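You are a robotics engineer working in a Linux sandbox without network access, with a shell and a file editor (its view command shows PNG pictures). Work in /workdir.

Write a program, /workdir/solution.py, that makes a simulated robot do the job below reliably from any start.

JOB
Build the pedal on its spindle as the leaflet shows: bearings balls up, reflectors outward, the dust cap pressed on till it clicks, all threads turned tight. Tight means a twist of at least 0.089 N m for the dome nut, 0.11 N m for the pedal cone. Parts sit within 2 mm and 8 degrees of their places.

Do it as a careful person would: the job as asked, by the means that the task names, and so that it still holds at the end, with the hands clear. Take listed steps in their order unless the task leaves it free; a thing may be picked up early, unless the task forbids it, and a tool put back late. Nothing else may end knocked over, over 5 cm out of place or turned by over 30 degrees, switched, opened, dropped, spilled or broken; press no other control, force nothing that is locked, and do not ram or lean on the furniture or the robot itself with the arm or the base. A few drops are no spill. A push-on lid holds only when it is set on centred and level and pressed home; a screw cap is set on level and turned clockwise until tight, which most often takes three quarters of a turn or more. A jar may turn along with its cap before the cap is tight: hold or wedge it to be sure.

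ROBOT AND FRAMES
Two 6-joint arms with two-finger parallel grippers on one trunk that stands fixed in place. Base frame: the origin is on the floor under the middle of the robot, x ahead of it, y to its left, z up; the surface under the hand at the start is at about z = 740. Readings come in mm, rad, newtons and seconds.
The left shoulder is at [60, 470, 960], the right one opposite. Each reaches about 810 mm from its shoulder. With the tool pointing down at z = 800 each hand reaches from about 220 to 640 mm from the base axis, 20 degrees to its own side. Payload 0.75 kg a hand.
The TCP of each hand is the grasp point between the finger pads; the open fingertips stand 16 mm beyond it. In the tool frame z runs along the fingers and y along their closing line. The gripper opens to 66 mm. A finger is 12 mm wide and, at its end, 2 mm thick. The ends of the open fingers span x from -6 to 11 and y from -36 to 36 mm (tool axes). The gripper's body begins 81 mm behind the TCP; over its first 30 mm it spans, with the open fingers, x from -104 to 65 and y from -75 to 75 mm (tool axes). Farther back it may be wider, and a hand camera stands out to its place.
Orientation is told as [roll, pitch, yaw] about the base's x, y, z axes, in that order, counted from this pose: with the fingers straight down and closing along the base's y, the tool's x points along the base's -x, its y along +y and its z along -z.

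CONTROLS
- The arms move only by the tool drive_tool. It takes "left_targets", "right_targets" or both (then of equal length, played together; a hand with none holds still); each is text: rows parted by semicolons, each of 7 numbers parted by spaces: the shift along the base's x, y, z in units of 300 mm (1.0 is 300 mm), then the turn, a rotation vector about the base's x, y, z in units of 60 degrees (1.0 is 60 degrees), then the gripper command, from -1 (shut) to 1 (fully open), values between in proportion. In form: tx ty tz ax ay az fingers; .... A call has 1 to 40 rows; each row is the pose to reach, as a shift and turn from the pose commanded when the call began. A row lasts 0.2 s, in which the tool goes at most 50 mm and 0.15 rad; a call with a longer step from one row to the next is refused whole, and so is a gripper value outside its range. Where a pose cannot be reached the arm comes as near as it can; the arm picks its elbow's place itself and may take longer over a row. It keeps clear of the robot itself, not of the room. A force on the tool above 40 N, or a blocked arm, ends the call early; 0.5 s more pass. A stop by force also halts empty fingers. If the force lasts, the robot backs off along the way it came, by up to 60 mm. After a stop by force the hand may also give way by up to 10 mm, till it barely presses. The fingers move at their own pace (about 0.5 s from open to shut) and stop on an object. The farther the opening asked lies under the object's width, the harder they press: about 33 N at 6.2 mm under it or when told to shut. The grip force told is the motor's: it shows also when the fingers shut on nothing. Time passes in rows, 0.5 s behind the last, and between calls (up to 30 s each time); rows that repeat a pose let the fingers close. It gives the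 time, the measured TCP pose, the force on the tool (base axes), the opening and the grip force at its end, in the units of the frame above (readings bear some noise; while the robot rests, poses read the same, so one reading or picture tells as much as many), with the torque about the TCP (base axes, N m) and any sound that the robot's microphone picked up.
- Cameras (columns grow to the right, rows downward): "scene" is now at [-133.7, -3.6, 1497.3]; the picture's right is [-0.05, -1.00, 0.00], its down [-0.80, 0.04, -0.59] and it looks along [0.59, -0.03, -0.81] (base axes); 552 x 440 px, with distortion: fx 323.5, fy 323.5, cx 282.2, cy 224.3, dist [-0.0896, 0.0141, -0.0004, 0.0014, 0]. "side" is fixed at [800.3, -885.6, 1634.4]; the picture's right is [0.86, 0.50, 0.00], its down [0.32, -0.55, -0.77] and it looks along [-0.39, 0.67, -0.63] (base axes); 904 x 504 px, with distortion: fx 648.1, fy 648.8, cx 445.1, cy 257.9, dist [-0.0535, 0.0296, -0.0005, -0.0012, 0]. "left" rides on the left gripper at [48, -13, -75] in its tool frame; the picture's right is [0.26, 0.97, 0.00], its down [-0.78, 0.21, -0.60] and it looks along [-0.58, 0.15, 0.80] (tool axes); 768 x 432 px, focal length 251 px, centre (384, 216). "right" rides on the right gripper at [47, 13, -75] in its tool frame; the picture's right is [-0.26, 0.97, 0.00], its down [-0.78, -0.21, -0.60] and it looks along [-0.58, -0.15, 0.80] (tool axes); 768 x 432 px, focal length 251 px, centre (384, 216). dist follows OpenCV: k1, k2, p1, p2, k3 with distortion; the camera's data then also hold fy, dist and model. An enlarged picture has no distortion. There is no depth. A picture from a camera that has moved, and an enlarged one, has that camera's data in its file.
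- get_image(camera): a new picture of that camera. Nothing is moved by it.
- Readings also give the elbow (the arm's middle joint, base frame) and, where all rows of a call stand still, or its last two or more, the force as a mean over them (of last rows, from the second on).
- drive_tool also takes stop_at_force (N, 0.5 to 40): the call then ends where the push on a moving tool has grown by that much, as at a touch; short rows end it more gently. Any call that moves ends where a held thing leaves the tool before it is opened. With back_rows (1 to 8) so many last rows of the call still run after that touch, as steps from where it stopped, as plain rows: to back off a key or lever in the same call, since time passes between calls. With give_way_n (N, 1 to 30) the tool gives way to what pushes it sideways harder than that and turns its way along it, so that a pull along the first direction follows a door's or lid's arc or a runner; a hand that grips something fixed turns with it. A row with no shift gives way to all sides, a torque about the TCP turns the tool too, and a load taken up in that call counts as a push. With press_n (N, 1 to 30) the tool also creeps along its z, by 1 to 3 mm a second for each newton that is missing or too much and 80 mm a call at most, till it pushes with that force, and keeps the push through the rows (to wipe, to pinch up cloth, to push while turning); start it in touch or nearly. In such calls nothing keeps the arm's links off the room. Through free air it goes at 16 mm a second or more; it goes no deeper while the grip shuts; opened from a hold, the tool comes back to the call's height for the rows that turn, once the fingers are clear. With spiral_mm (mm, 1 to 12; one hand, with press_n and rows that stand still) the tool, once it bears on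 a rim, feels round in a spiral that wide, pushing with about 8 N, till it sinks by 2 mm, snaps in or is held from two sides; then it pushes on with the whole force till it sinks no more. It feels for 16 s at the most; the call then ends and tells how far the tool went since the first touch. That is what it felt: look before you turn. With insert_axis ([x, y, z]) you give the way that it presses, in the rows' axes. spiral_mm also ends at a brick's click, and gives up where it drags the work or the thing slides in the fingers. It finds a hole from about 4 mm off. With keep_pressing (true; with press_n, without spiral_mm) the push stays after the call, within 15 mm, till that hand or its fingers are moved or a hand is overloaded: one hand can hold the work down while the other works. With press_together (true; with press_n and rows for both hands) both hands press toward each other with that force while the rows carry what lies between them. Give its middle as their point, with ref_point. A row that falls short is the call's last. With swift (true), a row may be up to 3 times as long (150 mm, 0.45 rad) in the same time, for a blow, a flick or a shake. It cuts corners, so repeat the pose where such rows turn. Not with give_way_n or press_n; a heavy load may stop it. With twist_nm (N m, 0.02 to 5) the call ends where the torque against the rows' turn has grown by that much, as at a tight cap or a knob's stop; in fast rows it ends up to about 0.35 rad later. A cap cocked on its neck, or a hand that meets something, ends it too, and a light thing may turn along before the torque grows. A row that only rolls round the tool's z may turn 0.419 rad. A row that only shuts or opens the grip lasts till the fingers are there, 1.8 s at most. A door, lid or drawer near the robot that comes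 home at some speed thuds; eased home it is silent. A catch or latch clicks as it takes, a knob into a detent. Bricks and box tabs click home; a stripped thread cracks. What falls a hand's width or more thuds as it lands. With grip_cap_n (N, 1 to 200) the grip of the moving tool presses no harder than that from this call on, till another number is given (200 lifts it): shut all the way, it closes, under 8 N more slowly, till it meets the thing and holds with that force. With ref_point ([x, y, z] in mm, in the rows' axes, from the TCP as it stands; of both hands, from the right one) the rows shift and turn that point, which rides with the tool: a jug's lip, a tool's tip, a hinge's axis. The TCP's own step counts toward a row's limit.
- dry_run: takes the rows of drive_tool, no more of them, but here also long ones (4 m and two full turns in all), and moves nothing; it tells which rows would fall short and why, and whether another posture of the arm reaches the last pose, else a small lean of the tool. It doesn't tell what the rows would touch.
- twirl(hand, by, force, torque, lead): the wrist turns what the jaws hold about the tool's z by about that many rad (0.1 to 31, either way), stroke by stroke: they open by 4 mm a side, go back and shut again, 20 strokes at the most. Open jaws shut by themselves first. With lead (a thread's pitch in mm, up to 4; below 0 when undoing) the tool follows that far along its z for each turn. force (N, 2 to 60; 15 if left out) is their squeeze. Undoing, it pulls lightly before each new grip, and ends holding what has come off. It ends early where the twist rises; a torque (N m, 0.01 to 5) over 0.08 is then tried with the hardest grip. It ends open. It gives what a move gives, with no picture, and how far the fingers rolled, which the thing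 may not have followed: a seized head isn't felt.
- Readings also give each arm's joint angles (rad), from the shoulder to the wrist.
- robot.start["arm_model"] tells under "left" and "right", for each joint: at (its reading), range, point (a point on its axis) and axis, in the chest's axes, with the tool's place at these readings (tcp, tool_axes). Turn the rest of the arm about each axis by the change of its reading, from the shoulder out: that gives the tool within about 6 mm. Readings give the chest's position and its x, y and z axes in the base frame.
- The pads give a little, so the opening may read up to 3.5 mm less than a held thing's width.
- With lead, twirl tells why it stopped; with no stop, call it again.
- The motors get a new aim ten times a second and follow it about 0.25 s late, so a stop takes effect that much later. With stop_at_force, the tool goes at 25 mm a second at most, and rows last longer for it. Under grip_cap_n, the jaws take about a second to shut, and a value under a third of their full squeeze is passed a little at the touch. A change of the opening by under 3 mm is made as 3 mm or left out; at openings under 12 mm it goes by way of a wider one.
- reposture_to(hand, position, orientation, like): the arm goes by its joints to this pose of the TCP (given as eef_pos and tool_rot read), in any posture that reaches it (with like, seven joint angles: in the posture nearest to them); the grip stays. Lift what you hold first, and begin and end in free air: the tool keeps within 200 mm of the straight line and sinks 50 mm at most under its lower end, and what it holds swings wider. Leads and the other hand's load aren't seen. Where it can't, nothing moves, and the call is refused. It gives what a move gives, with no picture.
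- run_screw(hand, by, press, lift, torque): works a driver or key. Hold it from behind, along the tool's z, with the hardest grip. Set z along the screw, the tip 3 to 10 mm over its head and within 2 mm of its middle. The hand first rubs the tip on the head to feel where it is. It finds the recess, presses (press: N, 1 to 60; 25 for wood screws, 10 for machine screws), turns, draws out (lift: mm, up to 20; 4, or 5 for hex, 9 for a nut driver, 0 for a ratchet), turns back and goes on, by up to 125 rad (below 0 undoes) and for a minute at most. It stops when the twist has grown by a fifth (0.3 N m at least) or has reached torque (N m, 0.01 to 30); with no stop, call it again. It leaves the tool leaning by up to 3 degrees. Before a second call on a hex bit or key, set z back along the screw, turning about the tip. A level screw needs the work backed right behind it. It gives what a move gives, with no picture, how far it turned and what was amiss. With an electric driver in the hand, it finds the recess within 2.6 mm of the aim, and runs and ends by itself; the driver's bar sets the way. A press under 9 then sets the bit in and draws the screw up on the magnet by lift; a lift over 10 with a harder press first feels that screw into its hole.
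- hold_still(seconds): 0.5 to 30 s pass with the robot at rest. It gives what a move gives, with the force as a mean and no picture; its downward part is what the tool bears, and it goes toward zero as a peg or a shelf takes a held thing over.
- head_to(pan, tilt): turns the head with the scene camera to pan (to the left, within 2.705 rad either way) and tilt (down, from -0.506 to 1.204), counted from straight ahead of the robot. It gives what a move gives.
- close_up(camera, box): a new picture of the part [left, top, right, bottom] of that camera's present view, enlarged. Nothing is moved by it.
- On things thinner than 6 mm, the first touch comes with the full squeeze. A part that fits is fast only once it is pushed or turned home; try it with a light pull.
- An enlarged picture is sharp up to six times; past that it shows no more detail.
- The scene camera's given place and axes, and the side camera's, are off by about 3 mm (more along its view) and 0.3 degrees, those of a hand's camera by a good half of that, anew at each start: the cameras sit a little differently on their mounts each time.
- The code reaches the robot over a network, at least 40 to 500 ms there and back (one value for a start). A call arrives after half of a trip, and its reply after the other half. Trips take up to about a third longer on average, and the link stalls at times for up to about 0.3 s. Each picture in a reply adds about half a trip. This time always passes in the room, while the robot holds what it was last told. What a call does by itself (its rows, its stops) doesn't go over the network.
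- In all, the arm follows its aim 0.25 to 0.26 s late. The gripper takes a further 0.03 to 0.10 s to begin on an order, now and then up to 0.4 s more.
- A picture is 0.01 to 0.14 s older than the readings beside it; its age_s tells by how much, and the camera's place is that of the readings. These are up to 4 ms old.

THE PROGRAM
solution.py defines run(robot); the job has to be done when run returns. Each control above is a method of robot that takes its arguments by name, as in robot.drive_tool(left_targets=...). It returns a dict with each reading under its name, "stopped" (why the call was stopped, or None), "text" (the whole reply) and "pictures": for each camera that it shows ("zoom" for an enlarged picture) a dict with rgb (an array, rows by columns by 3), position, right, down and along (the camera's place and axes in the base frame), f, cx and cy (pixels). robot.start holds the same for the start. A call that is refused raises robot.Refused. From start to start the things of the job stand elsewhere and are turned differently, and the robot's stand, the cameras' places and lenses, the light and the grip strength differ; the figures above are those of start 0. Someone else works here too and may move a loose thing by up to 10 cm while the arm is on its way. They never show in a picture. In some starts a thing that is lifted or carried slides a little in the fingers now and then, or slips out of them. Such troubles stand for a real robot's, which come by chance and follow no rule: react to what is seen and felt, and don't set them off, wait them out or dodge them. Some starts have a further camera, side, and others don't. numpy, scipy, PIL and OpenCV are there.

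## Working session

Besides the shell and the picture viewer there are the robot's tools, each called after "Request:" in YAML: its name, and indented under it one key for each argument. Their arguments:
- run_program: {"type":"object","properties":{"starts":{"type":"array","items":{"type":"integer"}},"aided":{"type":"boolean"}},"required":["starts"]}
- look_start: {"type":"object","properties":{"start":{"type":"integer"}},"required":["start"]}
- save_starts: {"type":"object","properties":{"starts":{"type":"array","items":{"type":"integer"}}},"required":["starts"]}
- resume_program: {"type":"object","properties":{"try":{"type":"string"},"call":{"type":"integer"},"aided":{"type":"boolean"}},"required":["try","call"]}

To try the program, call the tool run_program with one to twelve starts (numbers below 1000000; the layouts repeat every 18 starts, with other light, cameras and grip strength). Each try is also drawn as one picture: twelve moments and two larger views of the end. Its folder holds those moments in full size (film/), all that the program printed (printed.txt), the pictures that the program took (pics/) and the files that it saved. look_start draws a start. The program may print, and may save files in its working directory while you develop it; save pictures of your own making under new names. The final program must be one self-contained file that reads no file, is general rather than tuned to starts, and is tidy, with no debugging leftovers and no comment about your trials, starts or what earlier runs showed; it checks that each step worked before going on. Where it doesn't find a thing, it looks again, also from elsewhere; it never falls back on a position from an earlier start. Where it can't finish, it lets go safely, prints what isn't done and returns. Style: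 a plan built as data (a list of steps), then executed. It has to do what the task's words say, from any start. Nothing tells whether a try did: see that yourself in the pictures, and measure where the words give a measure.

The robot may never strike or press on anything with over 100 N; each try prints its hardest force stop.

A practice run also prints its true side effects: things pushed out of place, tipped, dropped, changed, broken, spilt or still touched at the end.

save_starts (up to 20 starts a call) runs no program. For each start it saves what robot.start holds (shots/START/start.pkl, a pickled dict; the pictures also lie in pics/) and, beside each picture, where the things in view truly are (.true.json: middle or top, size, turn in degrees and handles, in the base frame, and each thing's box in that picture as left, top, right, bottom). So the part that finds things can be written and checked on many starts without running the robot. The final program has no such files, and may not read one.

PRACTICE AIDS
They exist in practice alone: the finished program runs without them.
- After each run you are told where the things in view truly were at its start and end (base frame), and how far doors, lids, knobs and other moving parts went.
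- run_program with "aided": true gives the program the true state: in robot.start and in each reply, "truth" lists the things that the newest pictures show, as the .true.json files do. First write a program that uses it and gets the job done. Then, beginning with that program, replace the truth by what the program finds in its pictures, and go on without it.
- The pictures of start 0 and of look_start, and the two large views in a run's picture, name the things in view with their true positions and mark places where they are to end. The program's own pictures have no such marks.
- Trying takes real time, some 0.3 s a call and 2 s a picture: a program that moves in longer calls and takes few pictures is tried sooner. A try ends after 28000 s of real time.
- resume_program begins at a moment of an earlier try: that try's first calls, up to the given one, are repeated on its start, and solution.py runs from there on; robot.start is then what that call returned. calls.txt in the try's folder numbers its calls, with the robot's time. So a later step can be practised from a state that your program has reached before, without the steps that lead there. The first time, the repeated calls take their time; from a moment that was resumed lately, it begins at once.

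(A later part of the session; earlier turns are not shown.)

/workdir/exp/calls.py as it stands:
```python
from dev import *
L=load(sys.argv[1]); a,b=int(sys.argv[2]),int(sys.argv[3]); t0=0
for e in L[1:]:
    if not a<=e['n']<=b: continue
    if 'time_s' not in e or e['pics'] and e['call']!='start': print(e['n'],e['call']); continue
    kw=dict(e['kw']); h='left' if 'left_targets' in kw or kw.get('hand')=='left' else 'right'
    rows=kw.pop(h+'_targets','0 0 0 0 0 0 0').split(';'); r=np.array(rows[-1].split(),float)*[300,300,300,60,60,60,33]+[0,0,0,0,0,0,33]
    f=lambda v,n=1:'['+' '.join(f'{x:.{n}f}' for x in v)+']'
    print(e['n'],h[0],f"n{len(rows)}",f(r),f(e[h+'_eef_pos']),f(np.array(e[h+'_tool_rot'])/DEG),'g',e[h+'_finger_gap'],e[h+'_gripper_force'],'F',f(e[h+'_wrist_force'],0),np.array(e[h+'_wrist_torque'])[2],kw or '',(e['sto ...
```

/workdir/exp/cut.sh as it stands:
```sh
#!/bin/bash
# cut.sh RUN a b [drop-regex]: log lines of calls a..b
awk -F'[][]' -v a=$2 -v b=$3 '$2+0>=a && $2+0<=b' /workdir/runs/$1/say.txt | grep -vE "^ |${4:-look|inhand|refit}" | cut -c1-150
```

View /workdir/v/c1.png

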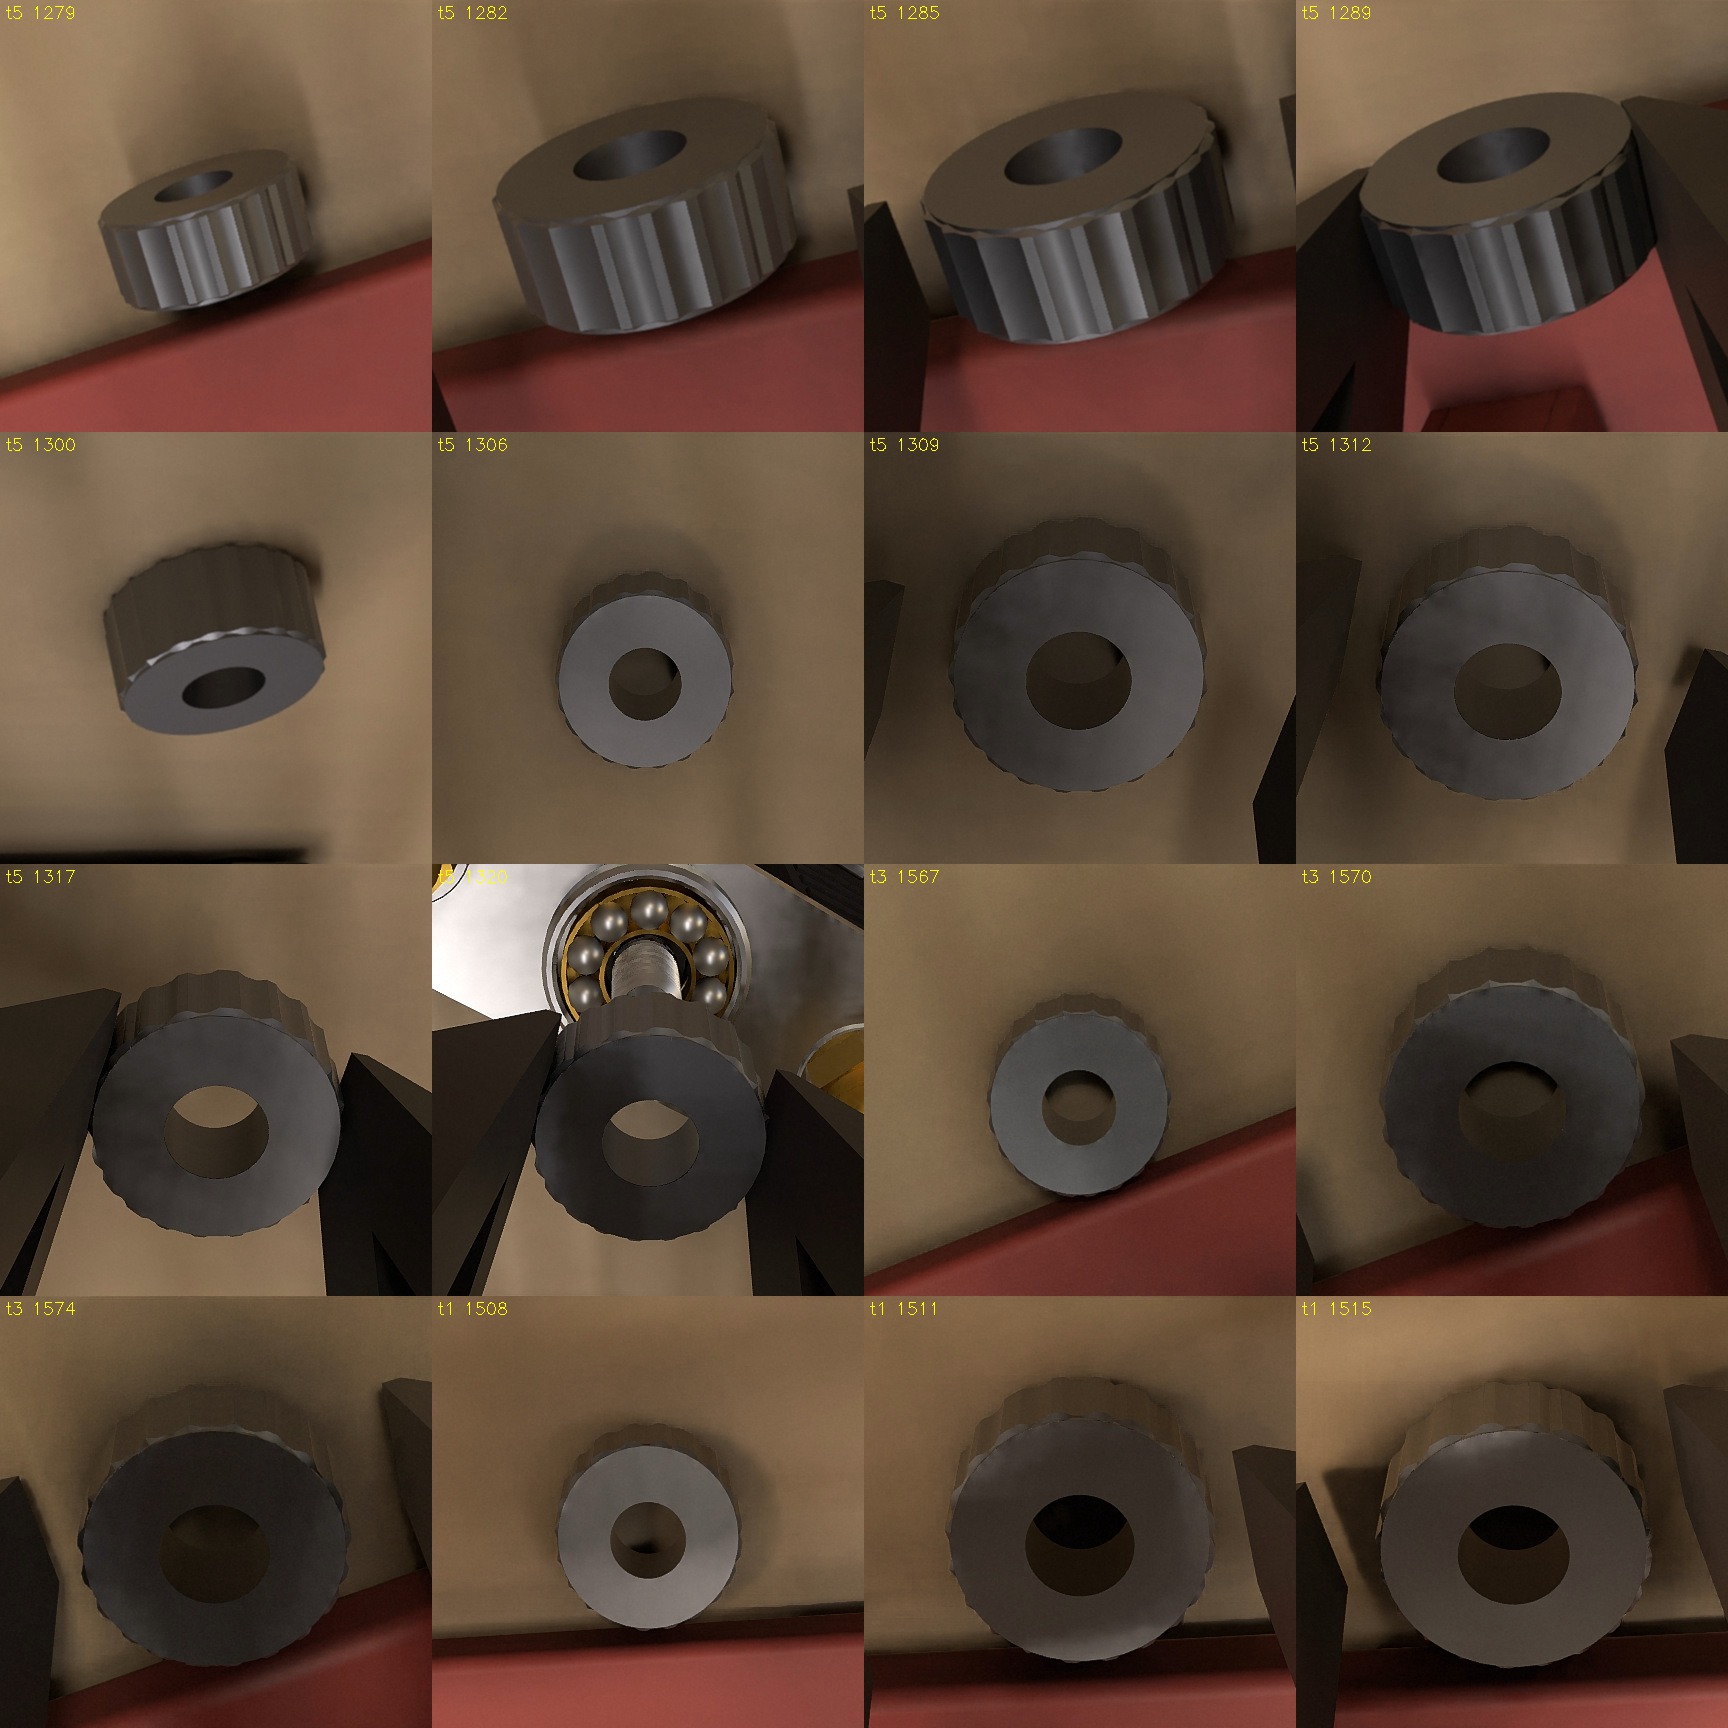

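```bash
cd /workdir && exp/cut.sh 039_start2 236 275 'look' | cut -c1-190; cd exp; python3 calls.py 039_start2 252 264; cd ..; grep -n "left the tool" runs/039_*/say.txt | cut -c1-260
```

```text
[236]   glide [-0.3 -0.2 -2.4 0.0 0.0 0.0] F [-1 -1 -8] 33.0
[238]   refit bearing 0.86 [-0.0 0.4 0.1 0.2 -0.1 -0.0]
[238]   refit bearing 0.83 [-0.1 0.3 -2.2 0.1 -0.3 0.0]
[238]   SEATED 0.3 from 3 bearing 0.86 [-0.0 0.4 0.1 0.2 -0.1 -0.0] TRUE [0 1 40] tilt 0 yaw -145
[239]   travel [300 -480 1010] miss [1 -0 -1 0 -0 0] cpu 0.2
[240]   bands [1.0 -6.6 1.6 0.3 1.9 1.1 -0.0 2.7 3.4 -0.9 1.2 -0.1]
[240] ===== 4 fit the studded plate real 363 cpu 40
[240] PLAN studded plate: left w31.4 pitch5 pick lean-10 az102 put lean5 az-112 at [316 -6 782] final=True cost 3.5 cpu 0.1
[241]   bands [-0.2 -4.3 0.2 0.7 1.2 -0.3 0.6 2.2 -0.1 -0.7 -0.7 0.0]
[242]   travel [620 325 830] miss [-0 -1 0 0 0 0] cpu 0.0
[244]   refit studded plate 0.73 [-3.2 -1.5 4.8 -3.0 2.5 -1.5]
[244] PLAN studded plate: left w31.4 pitch0 pick lean-18 az100 put lean0 az-112 at [316 -6 782] final=True cost 2.1 cpu 0.0
[245]   travel [620 333 830] miss [-0 -0 1 -0 0 0] cpu 0.0
[247]   refit studded plate 0.74 [-0.2 -0.0 0.2 0.1 -0.0 0.2]
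[248]   glide [0.6 0.1 1.3 -0.1 -0.0 -0.3] F [4 0 5] 39.4
[250]   refit studded plate 0.76 [-0.1 -0.0 -0.2 0.0 -0.0 0.0]
[250]   settle 0 [0.2 -0.4 -0.7 -0.2 -0.1 -0.2]
[251]   glide [1.0 -0.1 1.1 -0.1 -0.3 0.1] F [-4 2 6] 39.4
[253]   refit studded plate 0.78 [0.2 0.9 -0.3 -0.0 0.1 -0.0]
[257]   settle 4 [-0.8 -0.8 -1.3 -0.1 0.1 0.1]
[258]   fingers 22.4 -> 30.4 27.2N [0.1 -0.1 1.2 -0.0 -0.0 -0.1]
[259]   glide [0.6 -0.1 3.0 -0.0 -0.1 0.4] F [0 0 -9] 30.4
[260]   inhand studded plate 0.75 [0.3 -0.1 -1.0 0.3 0.1 -0.1] at [3.5 -0.1 16.8]
[261]   ! drive_tool heard: thud | stopped in row 7 (left hand): the held thing left the tool; the commanded pose is now the measured one
[261] TROUBLE stopped in row 7 (left hand): the held thing left the tool; the commanded pose is now the measured one
[261] PRINT fit the studded plate: stopped in row 7 (left hand): the held thing left the tool; the commanded pose is now the measured one
[261] RECOVER 1 TRUE [239 230 23] tilt 104 yaw 75
[262]   fingers 39.4 -> 39.4 0.2N [0.1 0.0 0.1 0.0 -0.0 -0.0]
[263]   glide [0.7 -0.9 6.2 -0.1 -0.7 -0.3] F [-23 4 -3] 39.4
[264]   travel [300 480 1010] miss [-0 0 -1 -0 1 0] cpu 0.1
[265]   bands [-0.8 -6.8 0.1 3.4 -1.0 0.2 0.6 3.4 0.8 -0.2 -0.6 0.9]
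[268] TRACK [0 0 0] [0 0 0] [0 0 0] jig at [316 -6] 68 [([312.0, -6.0], 68.0)] [0.58, 0.53, 0.61]
[269]   bands [-0.8 -6.8 0.1 3.4 -1.0 0.2 0.6 3.4 0.8 -0.2 -0.6 0.9]
[270]   match studded plate 0.20 [551 247 764] tilt 99
[271]   match studded plate 0.52 [586 259 765] tilt 99
[272]   match studded plate 0.55 [583 259 766] tilt 103
[272] PLAN studded plate: left w5.9 pitch100 pick lean-5 az-127 put lean72 az-90 at [420 413 747] final=False cost 14.7 cpu 1.5
[273]   bands [-0.8 -6.8 0.1 3.4 -1.0 0.2 0.6 3.4 0.8 -0.2 -0.6 0.9]
[274]   travel [565 188 831] miss [2 -3 5 -0 -1 -0] cpu 0.0
252 get_image
253 close_up
254 l n1 [2.2 1.9 -0.4 0.2 -0.2 0.4 39.4] [611.6 311.3 766.3] [7.4 15.7 102.6] g 39.3 0.0 F [-3 1 6] -0.08  
255 l n1 [-0.8 -0.8 -0.2 -0.3 0.3 -0.1 39.4] [611.8 311.4 766.3] [7.4 15.8 102.7] g 39.4 0.1 F [-2 0 5] -0.04  
256 l n1 [0.0 0.0 -0.6 -0.1 0.0 0.1 39.4] [611.8 311.4 766.3] [7.4 15.8 102.7] g 39.4 0.2 F [-4 1 6] -0.04  
257 l n1 [-0.2 -0.1 -0.6 -0.0 0.1 0.0 39.4] [611.8 311.4 766.3] [7.4 15.8 102.7] g 39.4 0.1 F [-4 2 6] -0.08  
258 l n2 [5.1 0.5 15.5 0.1 -1.6 -0.1 22.4] [611.9 311.3 767.5] [7.4 15.8 102.6] g 30.4 27.2 F [-2 0 1] -0.06  
259 l n8 [3.5 -0.2 47.8 -0.1 -1.6 0.1 22.4] [611.3 311.4 794.5] [7.5 15.8 102.3] g 30.4 26.7 F [0 0 -9] 0.1  
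260 close_up
261 l n40 [-258.9 -269.2 75.5 -1.4 -31.3 -171.9 22.4] [595.1 294.0 892.0] [4.5 16.1 90.7] g 22.4 0.0 F [-16 3 -4] 0.12  stopped in row 7 (left hand): the held t
262 l n2 [0.0 0.0 0.0 0.0 0.0 0.0 39.4] [595.2 294.0 892.1] [4.5 16.1 90.7] g 39.4 0.2 F [-4 0 0] 0.01  
263 l n5 [1.9 10.5 15.3 0.3 1.5 0.4 39.4] [597.3 303.4 914.5] [5.2 16.0 91.2] g 39.4 0.1 F [-23 4 -3] 0.06  
264 l n19 [-303.1 175.7 96.7 12.8 -18.3 -90.0 39.4] [298.9 478.6 1013.5] [0.8 -2.4 -0.2] g 39.4 0.0 F [10 -1 2] 0.03  
runs/039_start1/say.txt:36:[29]   ! drive_tool stopped in row 7 (left hand): the held thing left the tool; the commanded pose is now the measured one
runs/039_start1/say.txt:55:[52]   ! drive_tool stopped in row 7 (left hand): the held thing left the tool; the commanded pose is now the measured one
runs/039_start1/say.txt:74:[77]   ! drive_tool stopped in row 7 (right hand): the held thing left the tool; the commanded pose is now the measured one
runs/039_start1/say.txt:684:[669]   ! drive_tool stopped in row 1 (right hand): the held thing left the tool; the commanded pose is now the measured one
runs/039_start13/say.txt:36:[29]   ! drive_tool stopped in row 5 (right hand): the held thing left the tool; the commanded pose is now the measured one
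runs/039_start13/say.txt:55:[49]   ! drive_tool stopped in row 7 (right hand): the held thing left the tool; the commanded pose is now the measured one
runs/039_start2/say.txt:257:[261]   ! drive_tool heard: thud | stopped in row 7 (left hand): the held thing left the tool; the commanded pose is now the measured one
runs/039_start2/say.txt:258:[261] TROUBLE stopped in row 7 (left hand): the held thing left the tool; the commanded pose is now the measured one
runs/039_start2/say.txt:259:[261] PRINT fit the studded plate: stopped in row 7 (left hand): the held thing left the tool; the commanded pose is now the measured one
runs/039_start3/say.txt:297:[289]   ! drive_tool stopped in row 4 (left hand): the held thing left the tool; the commanded pose is now the measured one
runs/039_start3/say.txt:299:[289] TROUBLE stopped in row 4 (left hand): the held thing left the tool; the commanded pose is now the measured one
runs/039_start3/say.txt:300:[289] PRINT fit the studded plate: stopped in row 4 (left hand): the held thing left the tool; the commanded pose is now the measured one
runs/039_start4/say.txt:36:[29]   ! drive_tool stopped in row 1 (left hand): the held thing left the tool; the commanded pose is now the measured one
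runs/039_start5/say.txt:1206:[1190]   ! drive_tool stopped in row 1 (left hand): the held thing left the tool; the commanded pose is now the measured one
```

```bash
cd /workdir && cat src/40_arm.py
```

```text
# ---------------------------------------------------------------- the arms

FLANGE = ry(-np.pi / 2) @ TOOL_DOWN
JOINT_LOW = np.array([-2.6, -1.2, 0.62, -1.5, 0.22, -2.85])
JOINT_HIGH = np.array([2.6, 1.16, 2.7, 1.5, 2.1, 2.85])
FULL_OPENING = 66.0
FINGER_TIP = 16.5
GRIPPER = gripper_shape()
COMPLIANCE = 1 / np.array([130e3, 265e3, 230e3, 120e3, 120e3, 15e3])
FINGERS = {side: finger_shape(side) for side in (1, -1)}


class Trouble(Exception):
    """A step did not go as it should."""


def expect(stopped):
    if stopped:
        raise Trouble(stopped)


def fingers_at(opening):
    """Both fingers, in the tool's axes."""
    return [Body(shape, pose((0, side * opening / 2, 0))) for side, shape in FINGERS.items()]


def enlarged(robot, camera, lens, points):
    """An enlarged picture that holds these points, which are given in the camera's axes."""
    pixels = np.clip(lens.project(points), 0, lens.size)
    low, high = pixels.min(0), pixels.max(0)
    half = lens.size * max(1 / 6, *((high - low) / lens.size)) / 2
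    middle = np.clip((low + high) / 2, half, lens.size - half)
    box = [int(round(value)) for value in (*(middle - half), *(middle + half))]
    return Picture(robot.close_up(camera=camera, box=box)["pictures"]["zoom"])


class Linkage:
    """An arm's geometry, and a filter that learns how the real hand strays from the one it reads."""

    # joint offsets, sag under load, twist of the hand, shift of the table, twist at this posture
    SPREAD = np.r_[[0.025] * 6, [0.02] * 4, [1.5] * 3, [0.01] * 3, [6, 6, 3], [0.8] * 3, [0.005] * 3]

    def __init__(self, shoulder):
        self.shoulder = np.array(shoulder, float)
        self.errors = np.zeros(len(self.SPREAD))
        self.doubt = np.diag(self.SPREAD ** 2)
        self.posture = np.zeros(6)

    def forward(self, q):
        upper = rz(q[0]) @ ry(q[1])
        fore = upper @ ry(q[2] - np.pi / 2)
        hand = fore @ rx(q[3]) @ ry(q[4]) @ rx(q[5])
        return pose(self.shoulder + upper @ [60, 0, 300] + 300 * fore[:, 0] + 200 * hand[:, 0], hand @ FLANGE)

    def wrist(self, frame):
        return frame[:3, 3] - 200 * frame[:3, 2] - self.shoulder

    def joints(self, frame):
        wrist, upper = self.wrist(frame), np.hypot(60, 300)
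        span, waist = norm(wrist), np.arctan2(wrist[1], wrist[0])
        rise = np.arcsin(wrist[2] / span)
        upper_rise = rise + np.arccos(min(1, (upper ** 2 + span ** 2 - 300 ** 2) / (2 * upper * span)))
        fore_rise = rise - np.arccos(min(1, (300 ** 2 + span ** 2 - upper ** 2) / (600 * span)))
        lift = np.arctan2(300, 60) - upper_rise
        m = (rz(waist) @ ry(-fore_rise)).T @ frame[:3, :3] @ FLANGE.T
        return np.array([waist, lift, np.pi / 2 - fore_rise - lift, np.arctan2(m[1, 0], -m[2, 0]),
                         np.arccos(np.clip(m[0, 0], -1, 1)), np.arctan2(m[0, 1], m[0, 2])])

    def jacobian(self, q, point=(0, 0, 0)):
        """The twist of a point of the hand for each joint's turn."""
        upper = rz(q[0]) @ ry(q[1])
        fore = upper @ ry(q[2] - np.pi / 2)
        hand, elbow = self.forward(q), self.shoulder + upper @ [60, 0, 300]
        axes = np.array([UP, upper[:, 1], upper[:, 1], fore[:, 0], fore @ rx(q[3])[:, 1], hand[:3, 2]])
        pivots = np.array([self.shoulder] * 2 + [elbow] + [elbow + 300 * fore[:, 0]] * 3)
        return np.c_[np.cross(axes, carry(hand, point) - pivots), axes].T

    def loads(self, q):
        """How hard gravity pulls at each joint, from about -1 to 1."""
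        return -self.jacobian(q, (0, 0, -100))[2] / [500, 500, 300, 100, 100, 100]

    def real(self, told, errors=None):
        e = self.errors if errors is None else errors
        q = self.joints(told)
        bent = self.forward(q + e[:6] + np.r_[0, e[6:10], 0] * self.loads(q)) @ inverse(self.forward(q)) @ told
        return nudged(shifted(bent @ nudged(np.eye(4), e[10:16]), e[16:19]), e[19:])

    def to_tell(self, real):
        told = real
        for _ in range(4):
            told = nudged(told, difference(real, self.real(told)))
        return told

    def _rates(self, told):
        here = self.real(told)
        return np.array([difference(self.real(told, self.errors + step), here) for step in np.diag(self.SPREAD / 100)]).T * 100 / self.SPREAD

    def foresee(self, told):
        """The real pose, and its covariance, after the arm has come to this reading."""
        q = self.joints(told)
        kept = np.r_[np.ones(19), np.full(6, np.exp(-0.05 - norm(q - self.posture)))]
        self.errors, self.posture = self.errors * kept, q
        self.doubt = self.doubt * np.outer(kept, kept) + np.diag((1 - kept ** 2) * self.SPREAD ** 2)
        rates = self._rates(told)
        return self.real(told), rates @ self.doubt @ rates.T

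    def learn(self, told, real, covariance):
        before = self.errors
        for _ in range(2):
            rates = self._rates(told)
            gain = self.doubt @ rates.T @ np.linalg.inv(rates @ self.doubt @ rates.T + covariance)
            self.errors = before + gain @ (difference(real, self.real(told)) + rates @ (self.errors - before))
        self.doubt = self.doubt - gain @ rates @ self.doubt

    def strain(self, real):
        """A cost that grows as the joints near their limits at this pose, and is infinite past them."""
        q = self.joints(real) - self.errors[:6]
        margins = np.minimum(q - JOINT_LOW, JOINT_HIGH - q)
        return np.exp(-margins / 0.12).sum() + 0.06 * q[5] ** 2 if margins.min() > 0 else np.inf

    def eased(self, told, limit=590.0):
        """The pose, leant about the fingers as far as the arm needs to reach it."""
        for _ in range(40):
            wrist = self.wrist(told)
            if norm(wrist) <= limit + 0.5:
                break
            told = nudged(told, np.r_[0, 0, 0, unit(np.cross(told[:3, 2], wrist)) * min(0.1, (norm(wrist) - limit) / 200)])
        return told


class Bands:
    """Each joint sticks within a band about its aim. A filter learns where the bands lie."""

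    # a stray of the commanded pose, the bands' middles, their half widths
    SPREAD = np.r_[np.zeros(6), np.array([1, 8, 5, 2, 3, 1, 0.6, 4, 2.5, 1.2, 1.2, 0.8]) / 1000]

    def __init__(self, linkage):
        self.linkage = linkage
        self.errors, self.doubt = np.zeros(12), np.diag(self.SPREAD ** 2)

    def aim(self, q, ways=0):
        """Where to aim joints that are to come to q in these directions, or to stay there."""
        loads = self.linkage.loads(q)
        middle = loads * [0, 0.03, 0.006, 0.004, 0.004, 0] + self.errors[:6]
        half = [0.0024, 0.004, 0.006, 0.003, 0.0045, 0.0035] + abs(loads) * [0, 0.016, 0, 0, 0, 0] + self.errors[6:]
        return q - middle + ways * half

    def reset_stray(self, spread):
        self.doubt = block_diag(spread, self.doubt[6:, 6:])

    def learn(self, before, wanted, reached, ways):
        """Learns from a move through free air, and tells by which twist the commanded pose was off."""
        self.doubt += np.diag(self.SPREAD ** 2) * (0.004 + 0.2 * min(1, norm(wanted - before)))
        back, driven = np.linalg.pinv(self.linkage.jacobian(wanted)), abs(ways) == 1
        scatter = back @ doubt(0.35, 0.35, 0.09, 0.09) @ back.T + np.diag(self.SPREAD[6:12] / 3) ** 2
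        miss = reached - wanted - 0.7 * np.sqrt(np.diag(scatter)) * ways * (ways * (reached - before) < 0.0005)
        rates = np.c_[back, np.eye(6), -np.diag(ways)][driven]
        expected = rates @ self.doubt @ rates.T + scatter[driven][:, driven]
        gain, limit = self.doubt @ rates.T @ np.linalg.inv(expected), 3 * np.sqrt(np.diag(expected))
        step = gain @ np.clip(miss[driven], -limit, limit)
        self.errors = np.clip(self.errors + step[6:], -3.5 * self.SPREAD[6:], 3.5 * self.SPREAD[6:])
        self.doubt -= gain @ rates @ self.doubt
        return step[:6]


class Arm:
    """Moves one arm, allowing for its sag and friction."""

    def __init__(self, robot, name):
        self.robot, self.name, self.side = robot, name, 1 if name == "left" else -1
        self.linkage = Linkage((60, 470 * self.side, 960))
        self.sounds = ""
        self.note(robot.start)
        self.command = self.told
        self.lens = Picture(robot.start["pictures"][name])
        self.mount = self.told_mount = inverse(self.told) @ self.lens.told
        self.opening = FULL_OPENING
        self.bands = Bands(self.linkage)
        self.part = self.load = None        # what it holds, and its shape in the tool's axes
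        self.home = pose((300, 480 * self.side, 1010), TOOL_DOWN)

    def read(self, key):
        return np.array(self.reply[f"{self.name}_{key}"], float)

    def note(self, reply):
        self.reply = reply
        self.sounds += str(reply.get("heard") or "")
        self.told = pose(self.read("eef_pos"), Rotation.from_euler("xyz", self.read("tool_rot")).as_matrix() @ TOOL_DOWN)

    @property
    def q(self):
        return self.linkage.joints(self.told)

    @property
    def hand(self):
        return self.linkage.real(self.told)

    @property
    def gap(self):
        return float(self.read("finger_gap"))

    @property
    def twist(self):
        """The torque with which the wrist turns clockwise."""
        return -self.read("wrist_torque") @ self.told[:3, 2]

    def go_home(self):
        self.command = self.home
        self.bands.reset_stray(doubt(0, 0, 0, 0))
        self.note(self.robot.reposture_to(hand=self.name, position=list(self.home[:3, 3]), orientation=[0, 0, 0]))

    def take_over(self):
        """After a stop, the arm is aimed about where it stays put."""
        self.command = self.linkage.forward(self.bands.aim(self.q))
        self.bands.reset_stray(doubt(2, 4, 0.5, 0.3))

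    def drive(self, frames, opening=None, turn=0.147, **options):
        """Commands these poses in turn, then the opening. Tells why the arm stopped early, if it did."""
        dense, last = [], self.command
        for frame in frames:
            step = difference(frame, last)
            count = int(max(norm(step[:3]) / 49, norm(step[3:]) / turn)) + 1
            dense += [(nudged(last, step * (k + 1) / count), self.opening) for k in range(count)]
            last = frame
        if opening is not None:
            self.opening = float(np.clip(opening, 0, FULL_OPENING))
            dense.append((dense[-1][0], self.opening))
        for first in range(0, len(dense), 40):
            chunk = dense[first:first + 40]
            rows = [[*difference(frame, self.command) / np.repeat([300, 60 * DEG], 3), 2 * gap / FULL_OPENING - 1] for frame, gap in chunk]
            text = "; ".join(" ".join(f"{value:.6f}" for value in row) for row in rows)
            self.note(self.robot.drive_tool(**{f"{self.name}_targets": text}, **options))
            self.command = chunk[-1][0]
            if self.reply["stopped"]:
                self.take_over()
                return self.reply["stopped"]
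        return None

    def follow(self, path, free=True, push=(0, 0, 0), **options):
        """Takes the joints along the path, against a push in N; free tells that nothing is touched on the way."""
        path = np.vstack([self.q, path])
        ways = np.clip(np.diff(path, axis=0) / 0.0003, -1, 1)
        if len(path) > 2:
            ways = np.vstack([0.8 * ways[0], ways])
        aims = [self.bands.aim(q, way) + COMPLIANCE * (np.array(push) @ self.linkage.jacobian(q, (0, 0, FINGER_TIP))[:3])
                for q, way in zip(path[-len(ways):], ways)]
        stopped = self.drive([self.linkage.forward(q) for q in aims], **options)
        if free and not stopped:
            self.command = nudged(self.command, self.bands.learn(path[0], path[-1], self.q, ways[-1]))
        return stopped

    def route(self, *goals):
        """The joints' path for a quick move by way of these poses."""
        linkage, path = self.linkage, [self.q]
        for goal in goals:
            start, end = path[-1], linkage.joints(linkage.eased(linkage.to_tell(linkage.eased(goal, 594)), 596))
            frames = linkage.forward(start), linkage.forward(end)
            count = int(max(norm(frames[1][:3, 3] - frames[0][:3, 3]) / 32, max(abs(end - start)) / 0.13)) + 1
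            for share in np.arange(1, count + 1) / count:
                frame = linkage.forward(start + share * (end - start))
                frame[:3, 3] = frames[0][:3, 3] + share * (frames[1][:3, 3] - frames[0][:3, 3])
                path.append(linkage.joints(linkage.eased(frame, 596)))
        path.insert(-1, 0.2 * path[-2] + 0.8 * path[-1])
        return path[1:]

    def glide(self, goal, pace=5.0, **options):
        """A slow, straight move; the pace is in mm a row."""
        start = self.hand
        way = difference(goal, start)
        count = int(max(norm(way[:3]), 150 * norm(way[3:])) / pace) + 1
        frames = [nudged(start, way * (k + 1) / count) for k in range(count)]
        return self.follow([self.linkage.joints(self.linkage.eased(self.linkage.to_tell(frame), 597)) for frame in frames], **options)

    def miss(self, goal, point):
        """The twist about a point of the hand that would bring the hand to the goal."""
        return difference(goal @ pose(point), self.hand @ pose(point))

    def trim(self, wanted, rates):
        """One small step with as few joints as will do, since each that moves adds its own scatter."""
        steps = []
        for count in range(1, 7):
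            for chosen in map(list, itertools.combinations(range(6), count)):
                step = np.zeros(6)
                step[chosen] = np.linalg.lstsq(rates[:, chosen], wanted, rcond=None)[0]
                steps.append((np.sum((rates @ step - wanted) ** 2) + 0.35 * (count + (2 in chosen)), step))
        return self.follow([self.q + min(steps, key=lambda option: option[0])[1]])

    def settle(self, goal, point=(0, 0, FINGER_TIP), across=0.6, up=0.8, tilt=0.9, tries=14):
        """Steps until a point of the hand is where the goal puts it; up counts along the shoulder's swing.

        Tells whether it was there from the first.
        """
        scale = np.diag(1 / np.array([across, across, up, tilt * DEG, tilt * DEG, 0.7 * DEG]))
        swing = self.linkage.jacobian(self.q, point)[:3, 1]
        scale[:2, 2] = -swing[:2] / swing[2] / across
        places = []
        for attempt in range(tries):
            shares = scale @ self.miss(goal, point)
            if max(norm(shares[:2]), abs(shares[2]), norm(shares[3:])) < 1 + 0.05 * attempt:
                return attempt == 0
            places.append(self.told[:3, 3])
            if attempt > 4 and np.ptp(places[-6:], axis=0).max() < 0.4:
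                break
            expect(self.trim(shares, scale @ self.linkage.jacobian(self.q, point)))
        return False

    def swung_up(self, hand, point, height):
        """The hand's pose when the shoulder alone has raised a point of it by this height."""
        q = self.linkage.joints(hand)
        q[1] += height / self.linkage.jacobian(q, point)[2, 1]
        return self.linkage.forward(q)

    def dip(self, point, depth):
        """Lowers a point of the hand by the shoulder alone, which keeps it best on its line. If held up, it pushes lightly."""
        level = carry(self.told, point)[2] - depth
        for more in (0.5, 3.0):
            left = carry(self.told, point)[2] - level
            if left > 1.5:
                expect(self.follow([self.linkage.joints(self.swung_up(self.told, point, -(left + more) * k / 3)) for k in (1, 2, 3)], free=False))

    def roll(self, angle, pace=0.4, sink=0.0, **options):
        """Turns the wrist alone, clockwise, by so many rad a row; the hand may sink as it turns."""
        count = int(abs(angle) / pace) + 1
        frames = [self.command @ pose((0, 0, share * sink), rz(share * angle)) for share in np.arange(1, count + 1) / count]
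        return self.drive(frames, turn=pace, **options)

    def set_fingers(self, opening, bearing=0.0):
        """Relaxes the joints first, or the fingers' jolt would set them sliding. The hand may bear down with so many N."""
        for _ in range(3):
            if not self.follow([self.q], free=False, push=-bearing * UP, opening=opening):
                return

    def picture(self, points=None):
        """A picture from the hand's camera, enlarged on these points if any are given."""
        if points is None:
            picture = Picture(self.robot.get_image(camera=self.name)["pictures"][self.name])
        else:
            picture = enlarged(self.robot, self.name, self.lens, carry(inverse(self.hand @ self.mount), points))
        told = picture.told @ inverse(self.told_mount)
        if norm(difference(told, self.told) * [1, 1, 1, 100, 100, 100]) > 0.7:
            self.told = told
        return picture

    def sight(self, pictures):
        """The hand camera's pictures, from where it is thought to be."""
        hand, covariance = self.linkage.foresee(self.told)
        riders = [body.moved(inverse(self.mount) @ body.pose) for body in fingers_at(self.gap) + [self.load] if body]
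        return Sight(pictures, hand @ self.mount, doubt_at(covariance, hand[:3, :3] @ self.mount[:3, 3]), riders)

    def align_camera(self):
        """Finds by the fingers' edges how the camera sits on the hand."""
        picture = self.picture(carry(self.hand, [(0, side * (self.gap / 2 + 17), 0) for side in FINGERS]))
        view = self.told_mount[:3, 2]
        spread = doubt(1.1, 1.1, 0.1, 0.1) + block_diag(6 * np.outer(view, view), np.zeros((3, 3)))
        sight = Sight([picture], self.told_mount, spread)
        if settle_on(sight, fingers_at(self.gap), sight) > 0.7:
            self.mount = sight.pose
```

```bash
cd /workdir && exp/cut.sh 039_start3 280 300 'look' | cut -c1-170; echo ......; exp/cut.sh 039_start5 1183 1196 'look' | cut -c1-170; echo ....;  exp/cut.sh 039_start2 274 330 'look|glide|settle' | cut -c1-170
```

```text
[281]   refit studded plate 0.76 [0.2 0.1 0.6 0.0 -0.1 -0.1]
[282]   settle 1 [0.5 -0.7 0.1 -0.3 0.1 -0.2]
[283]   glide [-1.0 -0.1 -0.7 0.1 0.3 -0.1] F [-8 0 4] 38.9
[285]   refit studded plate 0.80 [0.1 -0.1 0.0 -0.1 -0.1 -0.0]
[287]   settle 2 [-0.8 0.3 -0.5 -0.1 0.2 -0.1]
[288]   fingers 22.4 -> 30.5 28.6N [0.1 -0.0 0.4 0.1 -0.1 -0.0]
[289]   ! drive_tool stopped in row 4 (left hand): the held thing left the tool; the commanded pose is now the measured one
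[289]   glide [0.2 0.8 19.5 -0.1 -0.2 0.1] F [-5 0 -1] 22.1
[289] TROUBLE stopped in row 4 (left hand): the held thing left the tool; the commanded pose is now the measured one
[289] PRINT fit the studded plate: stopped in row 4 (left hand): the held thing left the tool; the commanded pose is now the measured one
[289] RECOVER 1 TRUE [125 441 40] tilt 0 yaw 31
[290]   fingers 39.4 -> 38.9 0.0N [0.0 0.0 0.0 0.0 0.0 0.0]
[291]   glide [0.9 -0.0 2.1 0.1 -0.2 -0.0] F [2 0 -9] 38.9
[292]   travel [300 480 1010] miss [-0 0 -0 -0 0 -0] cpu 0.1
[293]   bands [0.4 -2.8 1.1 -0.6 1.9 -0.2 -0.0 2.3 0.1 -0.2 1.0 1.2]
[296] TRACK [0 0 0] [0 0 0] [0 0 0] jig at [344 -5] 179 [([344.0, -4.0], 179.0)] [0.68, 0.66, 0.54]
[297]   bands [0.4 -2.8 1.1 -0.6 1.9 -0.2 -0.0 2.3 0.1 -0.2 1.0 1.2]
[298]   match studded plate 0.64 [469 438 740] tilt 0
[298] PLAN studded plate: left w31.4 pitch-5 pick lean-5 az30 put lean-5 az179 at [344 -5 782] final=True cost 1.6 cpu 0.0
[299]   bands [0.4 -2.8 1.1 -0.6 1.9 -0.2 -0.0 2.3 0.1 -0.2 1.0 1.2]
[300]   travel [478 443 822] miss [-1 1 -0 -0 0 0] cpu 0.0
......
[1183]   roll 0.01 q6 0.470 tw 0.06 11.2 
[1184]   roll 0.01 q6 0.472 tw 0.06 11.2 
[1185]   roll 0.01 q6 0.475 tw 0.23 11.2 
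[1186]   roll 0.01 q6 0.477 tw 0.15 11.2 
[1187]   roll 0.01 q6 0.489 tw 0.20 11.2 
[1188]   roll 0.01 q6 0.494 tw 0.19 11.2 
[1189]   roll 0.01 q6 0.499 tw 0.27 11.2 
[1190]   ! drive_tool stopped in row 1 (left hand): the held thing left the tool; the commanded pose is now the measured one
[1191]   fingers 20.6 -> 21.1 0.0N [0.2 2.2 0.4 0.5 0.1 -1.2]
[1192]   glide [0.5 -0.8 1.4 -0.2 -0.2 -0.0] F [-0 1 -9] 21.1
[1194]   refit dome nut 0.82 [0.5 -0.6 0.8 -0.1 -0.3 36.6]
[1194]   SEATED 0.9 from 0 dome nut 0.82 [0.5 -0.6 0.8 -0.1 -0.3 36.6] TRUE [-29 12 123] tilt 0 yaw 97
[1195]   travel [300 480 1010] miss [-1 0 2 -0 0 0] cpu 0.0
[1196]   bands [0.6 -3.0 1.9 1.5 0.2 0.2 -0.1 3.4 3.5 0.3 0.5 0.3]
[1196] ===== 15 fit the outer bearing real 3083 cpu 108
[1196] PLAN bearing: right w20.9 pitch-30 pick lean-30 az-92 put lean-30 az-97 at [419 93 855] final=True cost 3.3 cpu 0.1
....
[274]   travel [565 188 831] miss [2 -3 5 -0 -1 -0] cpu 0.0
[276]   refit studded plate 0.73 [-3.4 1.7 1.3 -79.8 -104.3 -32.2]
[276] TROUBLE no way to take the studded plate was found
[276] PRINT fit the studded plate: no way to take the studded plate was found
[276] RECOVER 2 TRUE [239 230 23] tilt 104 yaw 75
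[277]   fingers 25.9 -> 25.3 0.1N [-0.6 0.0 -1.2 -0.0 0.1 0.0]
[278]   travel [300 480 1010] miss [-0 0 -1 0 0 0] cpu 0.0
[279]   bands [-0.7 -4.4 0.6 1.1 0.7 0.3 0.6 1.6 0.7 -1.1 -0.7 0.8]
[282] TRACK [-0 2 -0] [0 0 0] [0 0 0] jig at [315 -4] 68 [([312.0, -6.0], 68.0)] [0.57, 0.53, 0.61]
[283]   bands [-0.7 -4.4 0.6 1.1 0.7 0.3 0.6 1.6 0.7 -1.1 -0.7 0.8]
[284]   match studded plate 0.55 [584 259 765] tilt 103
[284] PLAN studded plate: left w5.9 pitch100 pick lean-4 az-128 put lean72 az-90 at [420 413 747] final=False cost 14.2 cpu 1.6
[285]   bands [-0.7 -4.4 0.6 1.1 0.7 0.3 0.6 1.6 0.7 -1.1 -0.7 0.8]
[286]   travel [565 189 831] miss [0 -2 1 -0 -0 -0] cpu 0.0
[288]   refit studded plate 0.69 [-3.9 2.1 1.4 -79.7 -104.8 -30.4]
[288] TROUBLE no way to take the studded plate was found
[288] PRINT fit the studded plate: no way to take the studded plate was found
[288] RECOVER 3 TRUE [239 230 23] tilt 104 yaw 75
[289]   fingers 25.9 -> 25.3 0.1N [-0.1 0.0 1.3 -0.1 -0.1 -0.0]
[290]   travel [300 480 1010] miss [-0 0 -1 0 0 0] cpu 0.1
[291]   bands [-0.8 -3.5 -0.8 0.4 2.2 0.1 0.6 1.6 1.0 -1.4 -0.5 0.7]
[294] TRACK [0 0 0] [0 0 0] [0 0 0] jig at [315 -4] 68 [([312.0, -6.0], 68.0)] [0.58, 0.53, 0.61]
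[295]   bands [-0.8 -3.5 -0.8 0.4 2.2 0.1 0.6 1.6 1.0 -1.4 -0.5 0.7]
[296]   match studded plate 0.55 [584 259 765] tilt 103
[297]   bands [-0.8 -3.5 -0.8 0.4 2.2 0.1 0.6 1.6 1.0 -1.4 -0.5 0.7]
[298]   travel [604 314 939] miss [0 -1 0 -0 -0 0] cpu 0.0
[300]   match studded plate 0.22 [548 364 762] tilt 82
[301]   travel [605 158 939] miss [-0 1 -0 -0 -0 -0] cpu 0.0
[303]   match studded plate 0.44 [578 261 765] tilt 99
[303] PLAN studded plate: left w5.9 pitch100 pick lean1 az-126 put lean72 az-90 at [420 413 747] final=False cost 14.3 cpu 1.9
[304]   travel [568 192 833] miss [-0 -1 0 0 -0 -0] cpu 0.1
[306]   refit studded plate 0.62 [1.3 -1.2 0.1 -81.1 -106.2 -21.6]
[306] TROUBLE no way to take the studded plate was found
[306] PRINT fit the studded plate: no way to take the studded plate was found
[306] RECOVER 4 TRUE [239 230 23] tilt 104 yaw 75
[307]   fingers 25.9 -> 25.3 0.1N [-0.3 0.2 -0.1 0.0 0.0 0.0]
[308]   travel [300 480 1010] miss [0 1 1 -0 -0 0] cpu 0.0
[309]   bands [-2.2 -3.8 0.0 2.2 0.6 0.0 1.5 2.3 0.4 -0.6 -0.8 0.2]
[312] TRACK [0 0 0] [0 0 0] [0 0 0] jig at [315 -4] 68 [([312.0, -6.0], 68.0)] [0.58, 0.53, 0.61]
[313]   bands [-2.2 -3.8 0.0 2.2 0.6 0.0 1.5 2.3 0.4 -0.6 -0.8 0.2]
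[314]   match studded plate 0.54 [583 259 766] tilt 103
[315]   match studded plate 0.56 [583 259 766] tilt 103
[315] PLAN studded plate: left w5.9 pitch100 pick lean-5 az-127 put lean72 az-90 at [420 413 747] final=False cost 14.6 cpu 1.6
[316]   bands [-2.2 -3.8 0.0 2.2 0.6 0.0 1.5 2.3 0.4 -0.6 -0.8 0.2]
[317]   travel [565 189 831] miss [0 -2 2 -0 -0 -0] cpu 0.0
[319]   refit studded plate 0.71 [-3.5 1.8 1.4 -79.4 -104.7 -31.8]
[319] TROUBLE no way to take the studded plate was found
[319] PRINT fit the studded plate: no way to take the studded plate was found
[319] RECOVER 5 TRUE [239 230 23] tilt 104 yaw 75
[320]   fingers 25.9 -> 25.3 0.0N [0.1 0.3 -0.1 0.1 0.1 0.0]
[321]   travel [300 480 1010] miss [0 -1 -1 0 -0 -0] cpu 0.0
[322]   bands [-1.1 -2.6 -1.0 0.5 1.5 0.2 1.0 1.4 0.8 -1.3 -1.9 0.3]
[325] TRACK [0 0 0] [0 0 0] [0 0 0] jig at [315 -4] 68 [([312.0, -6.0], 68.0)] [0.58, 0.53, 0.61]
[326]   bands [-1.1 -2.6 -1.0 0.5 1.5 0.2 1.0 1.4 0.8 -1.3 -1.9 0.3]
[327]   match studded plate 0.54 [584 259 765] tilt 103
[328]   match studded plate 0.56 [584 259 765] tilt 103
[328] PLAN studded plate: left w5.9 pitch100 pick lean-5 az-127 put lean72 az-90 at [420 413 747] final=False cost 14.6 cpu 1.7
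[329]   bands [-1.1 -2.6 -1.0 0.5 1.5 0.2 1.0 1.4 0.8 -1.3 -1.9 0.3]
[330]   travel [565 189 831] miss [-1 -2 -0 0 0 -0] cpu 0.0
```

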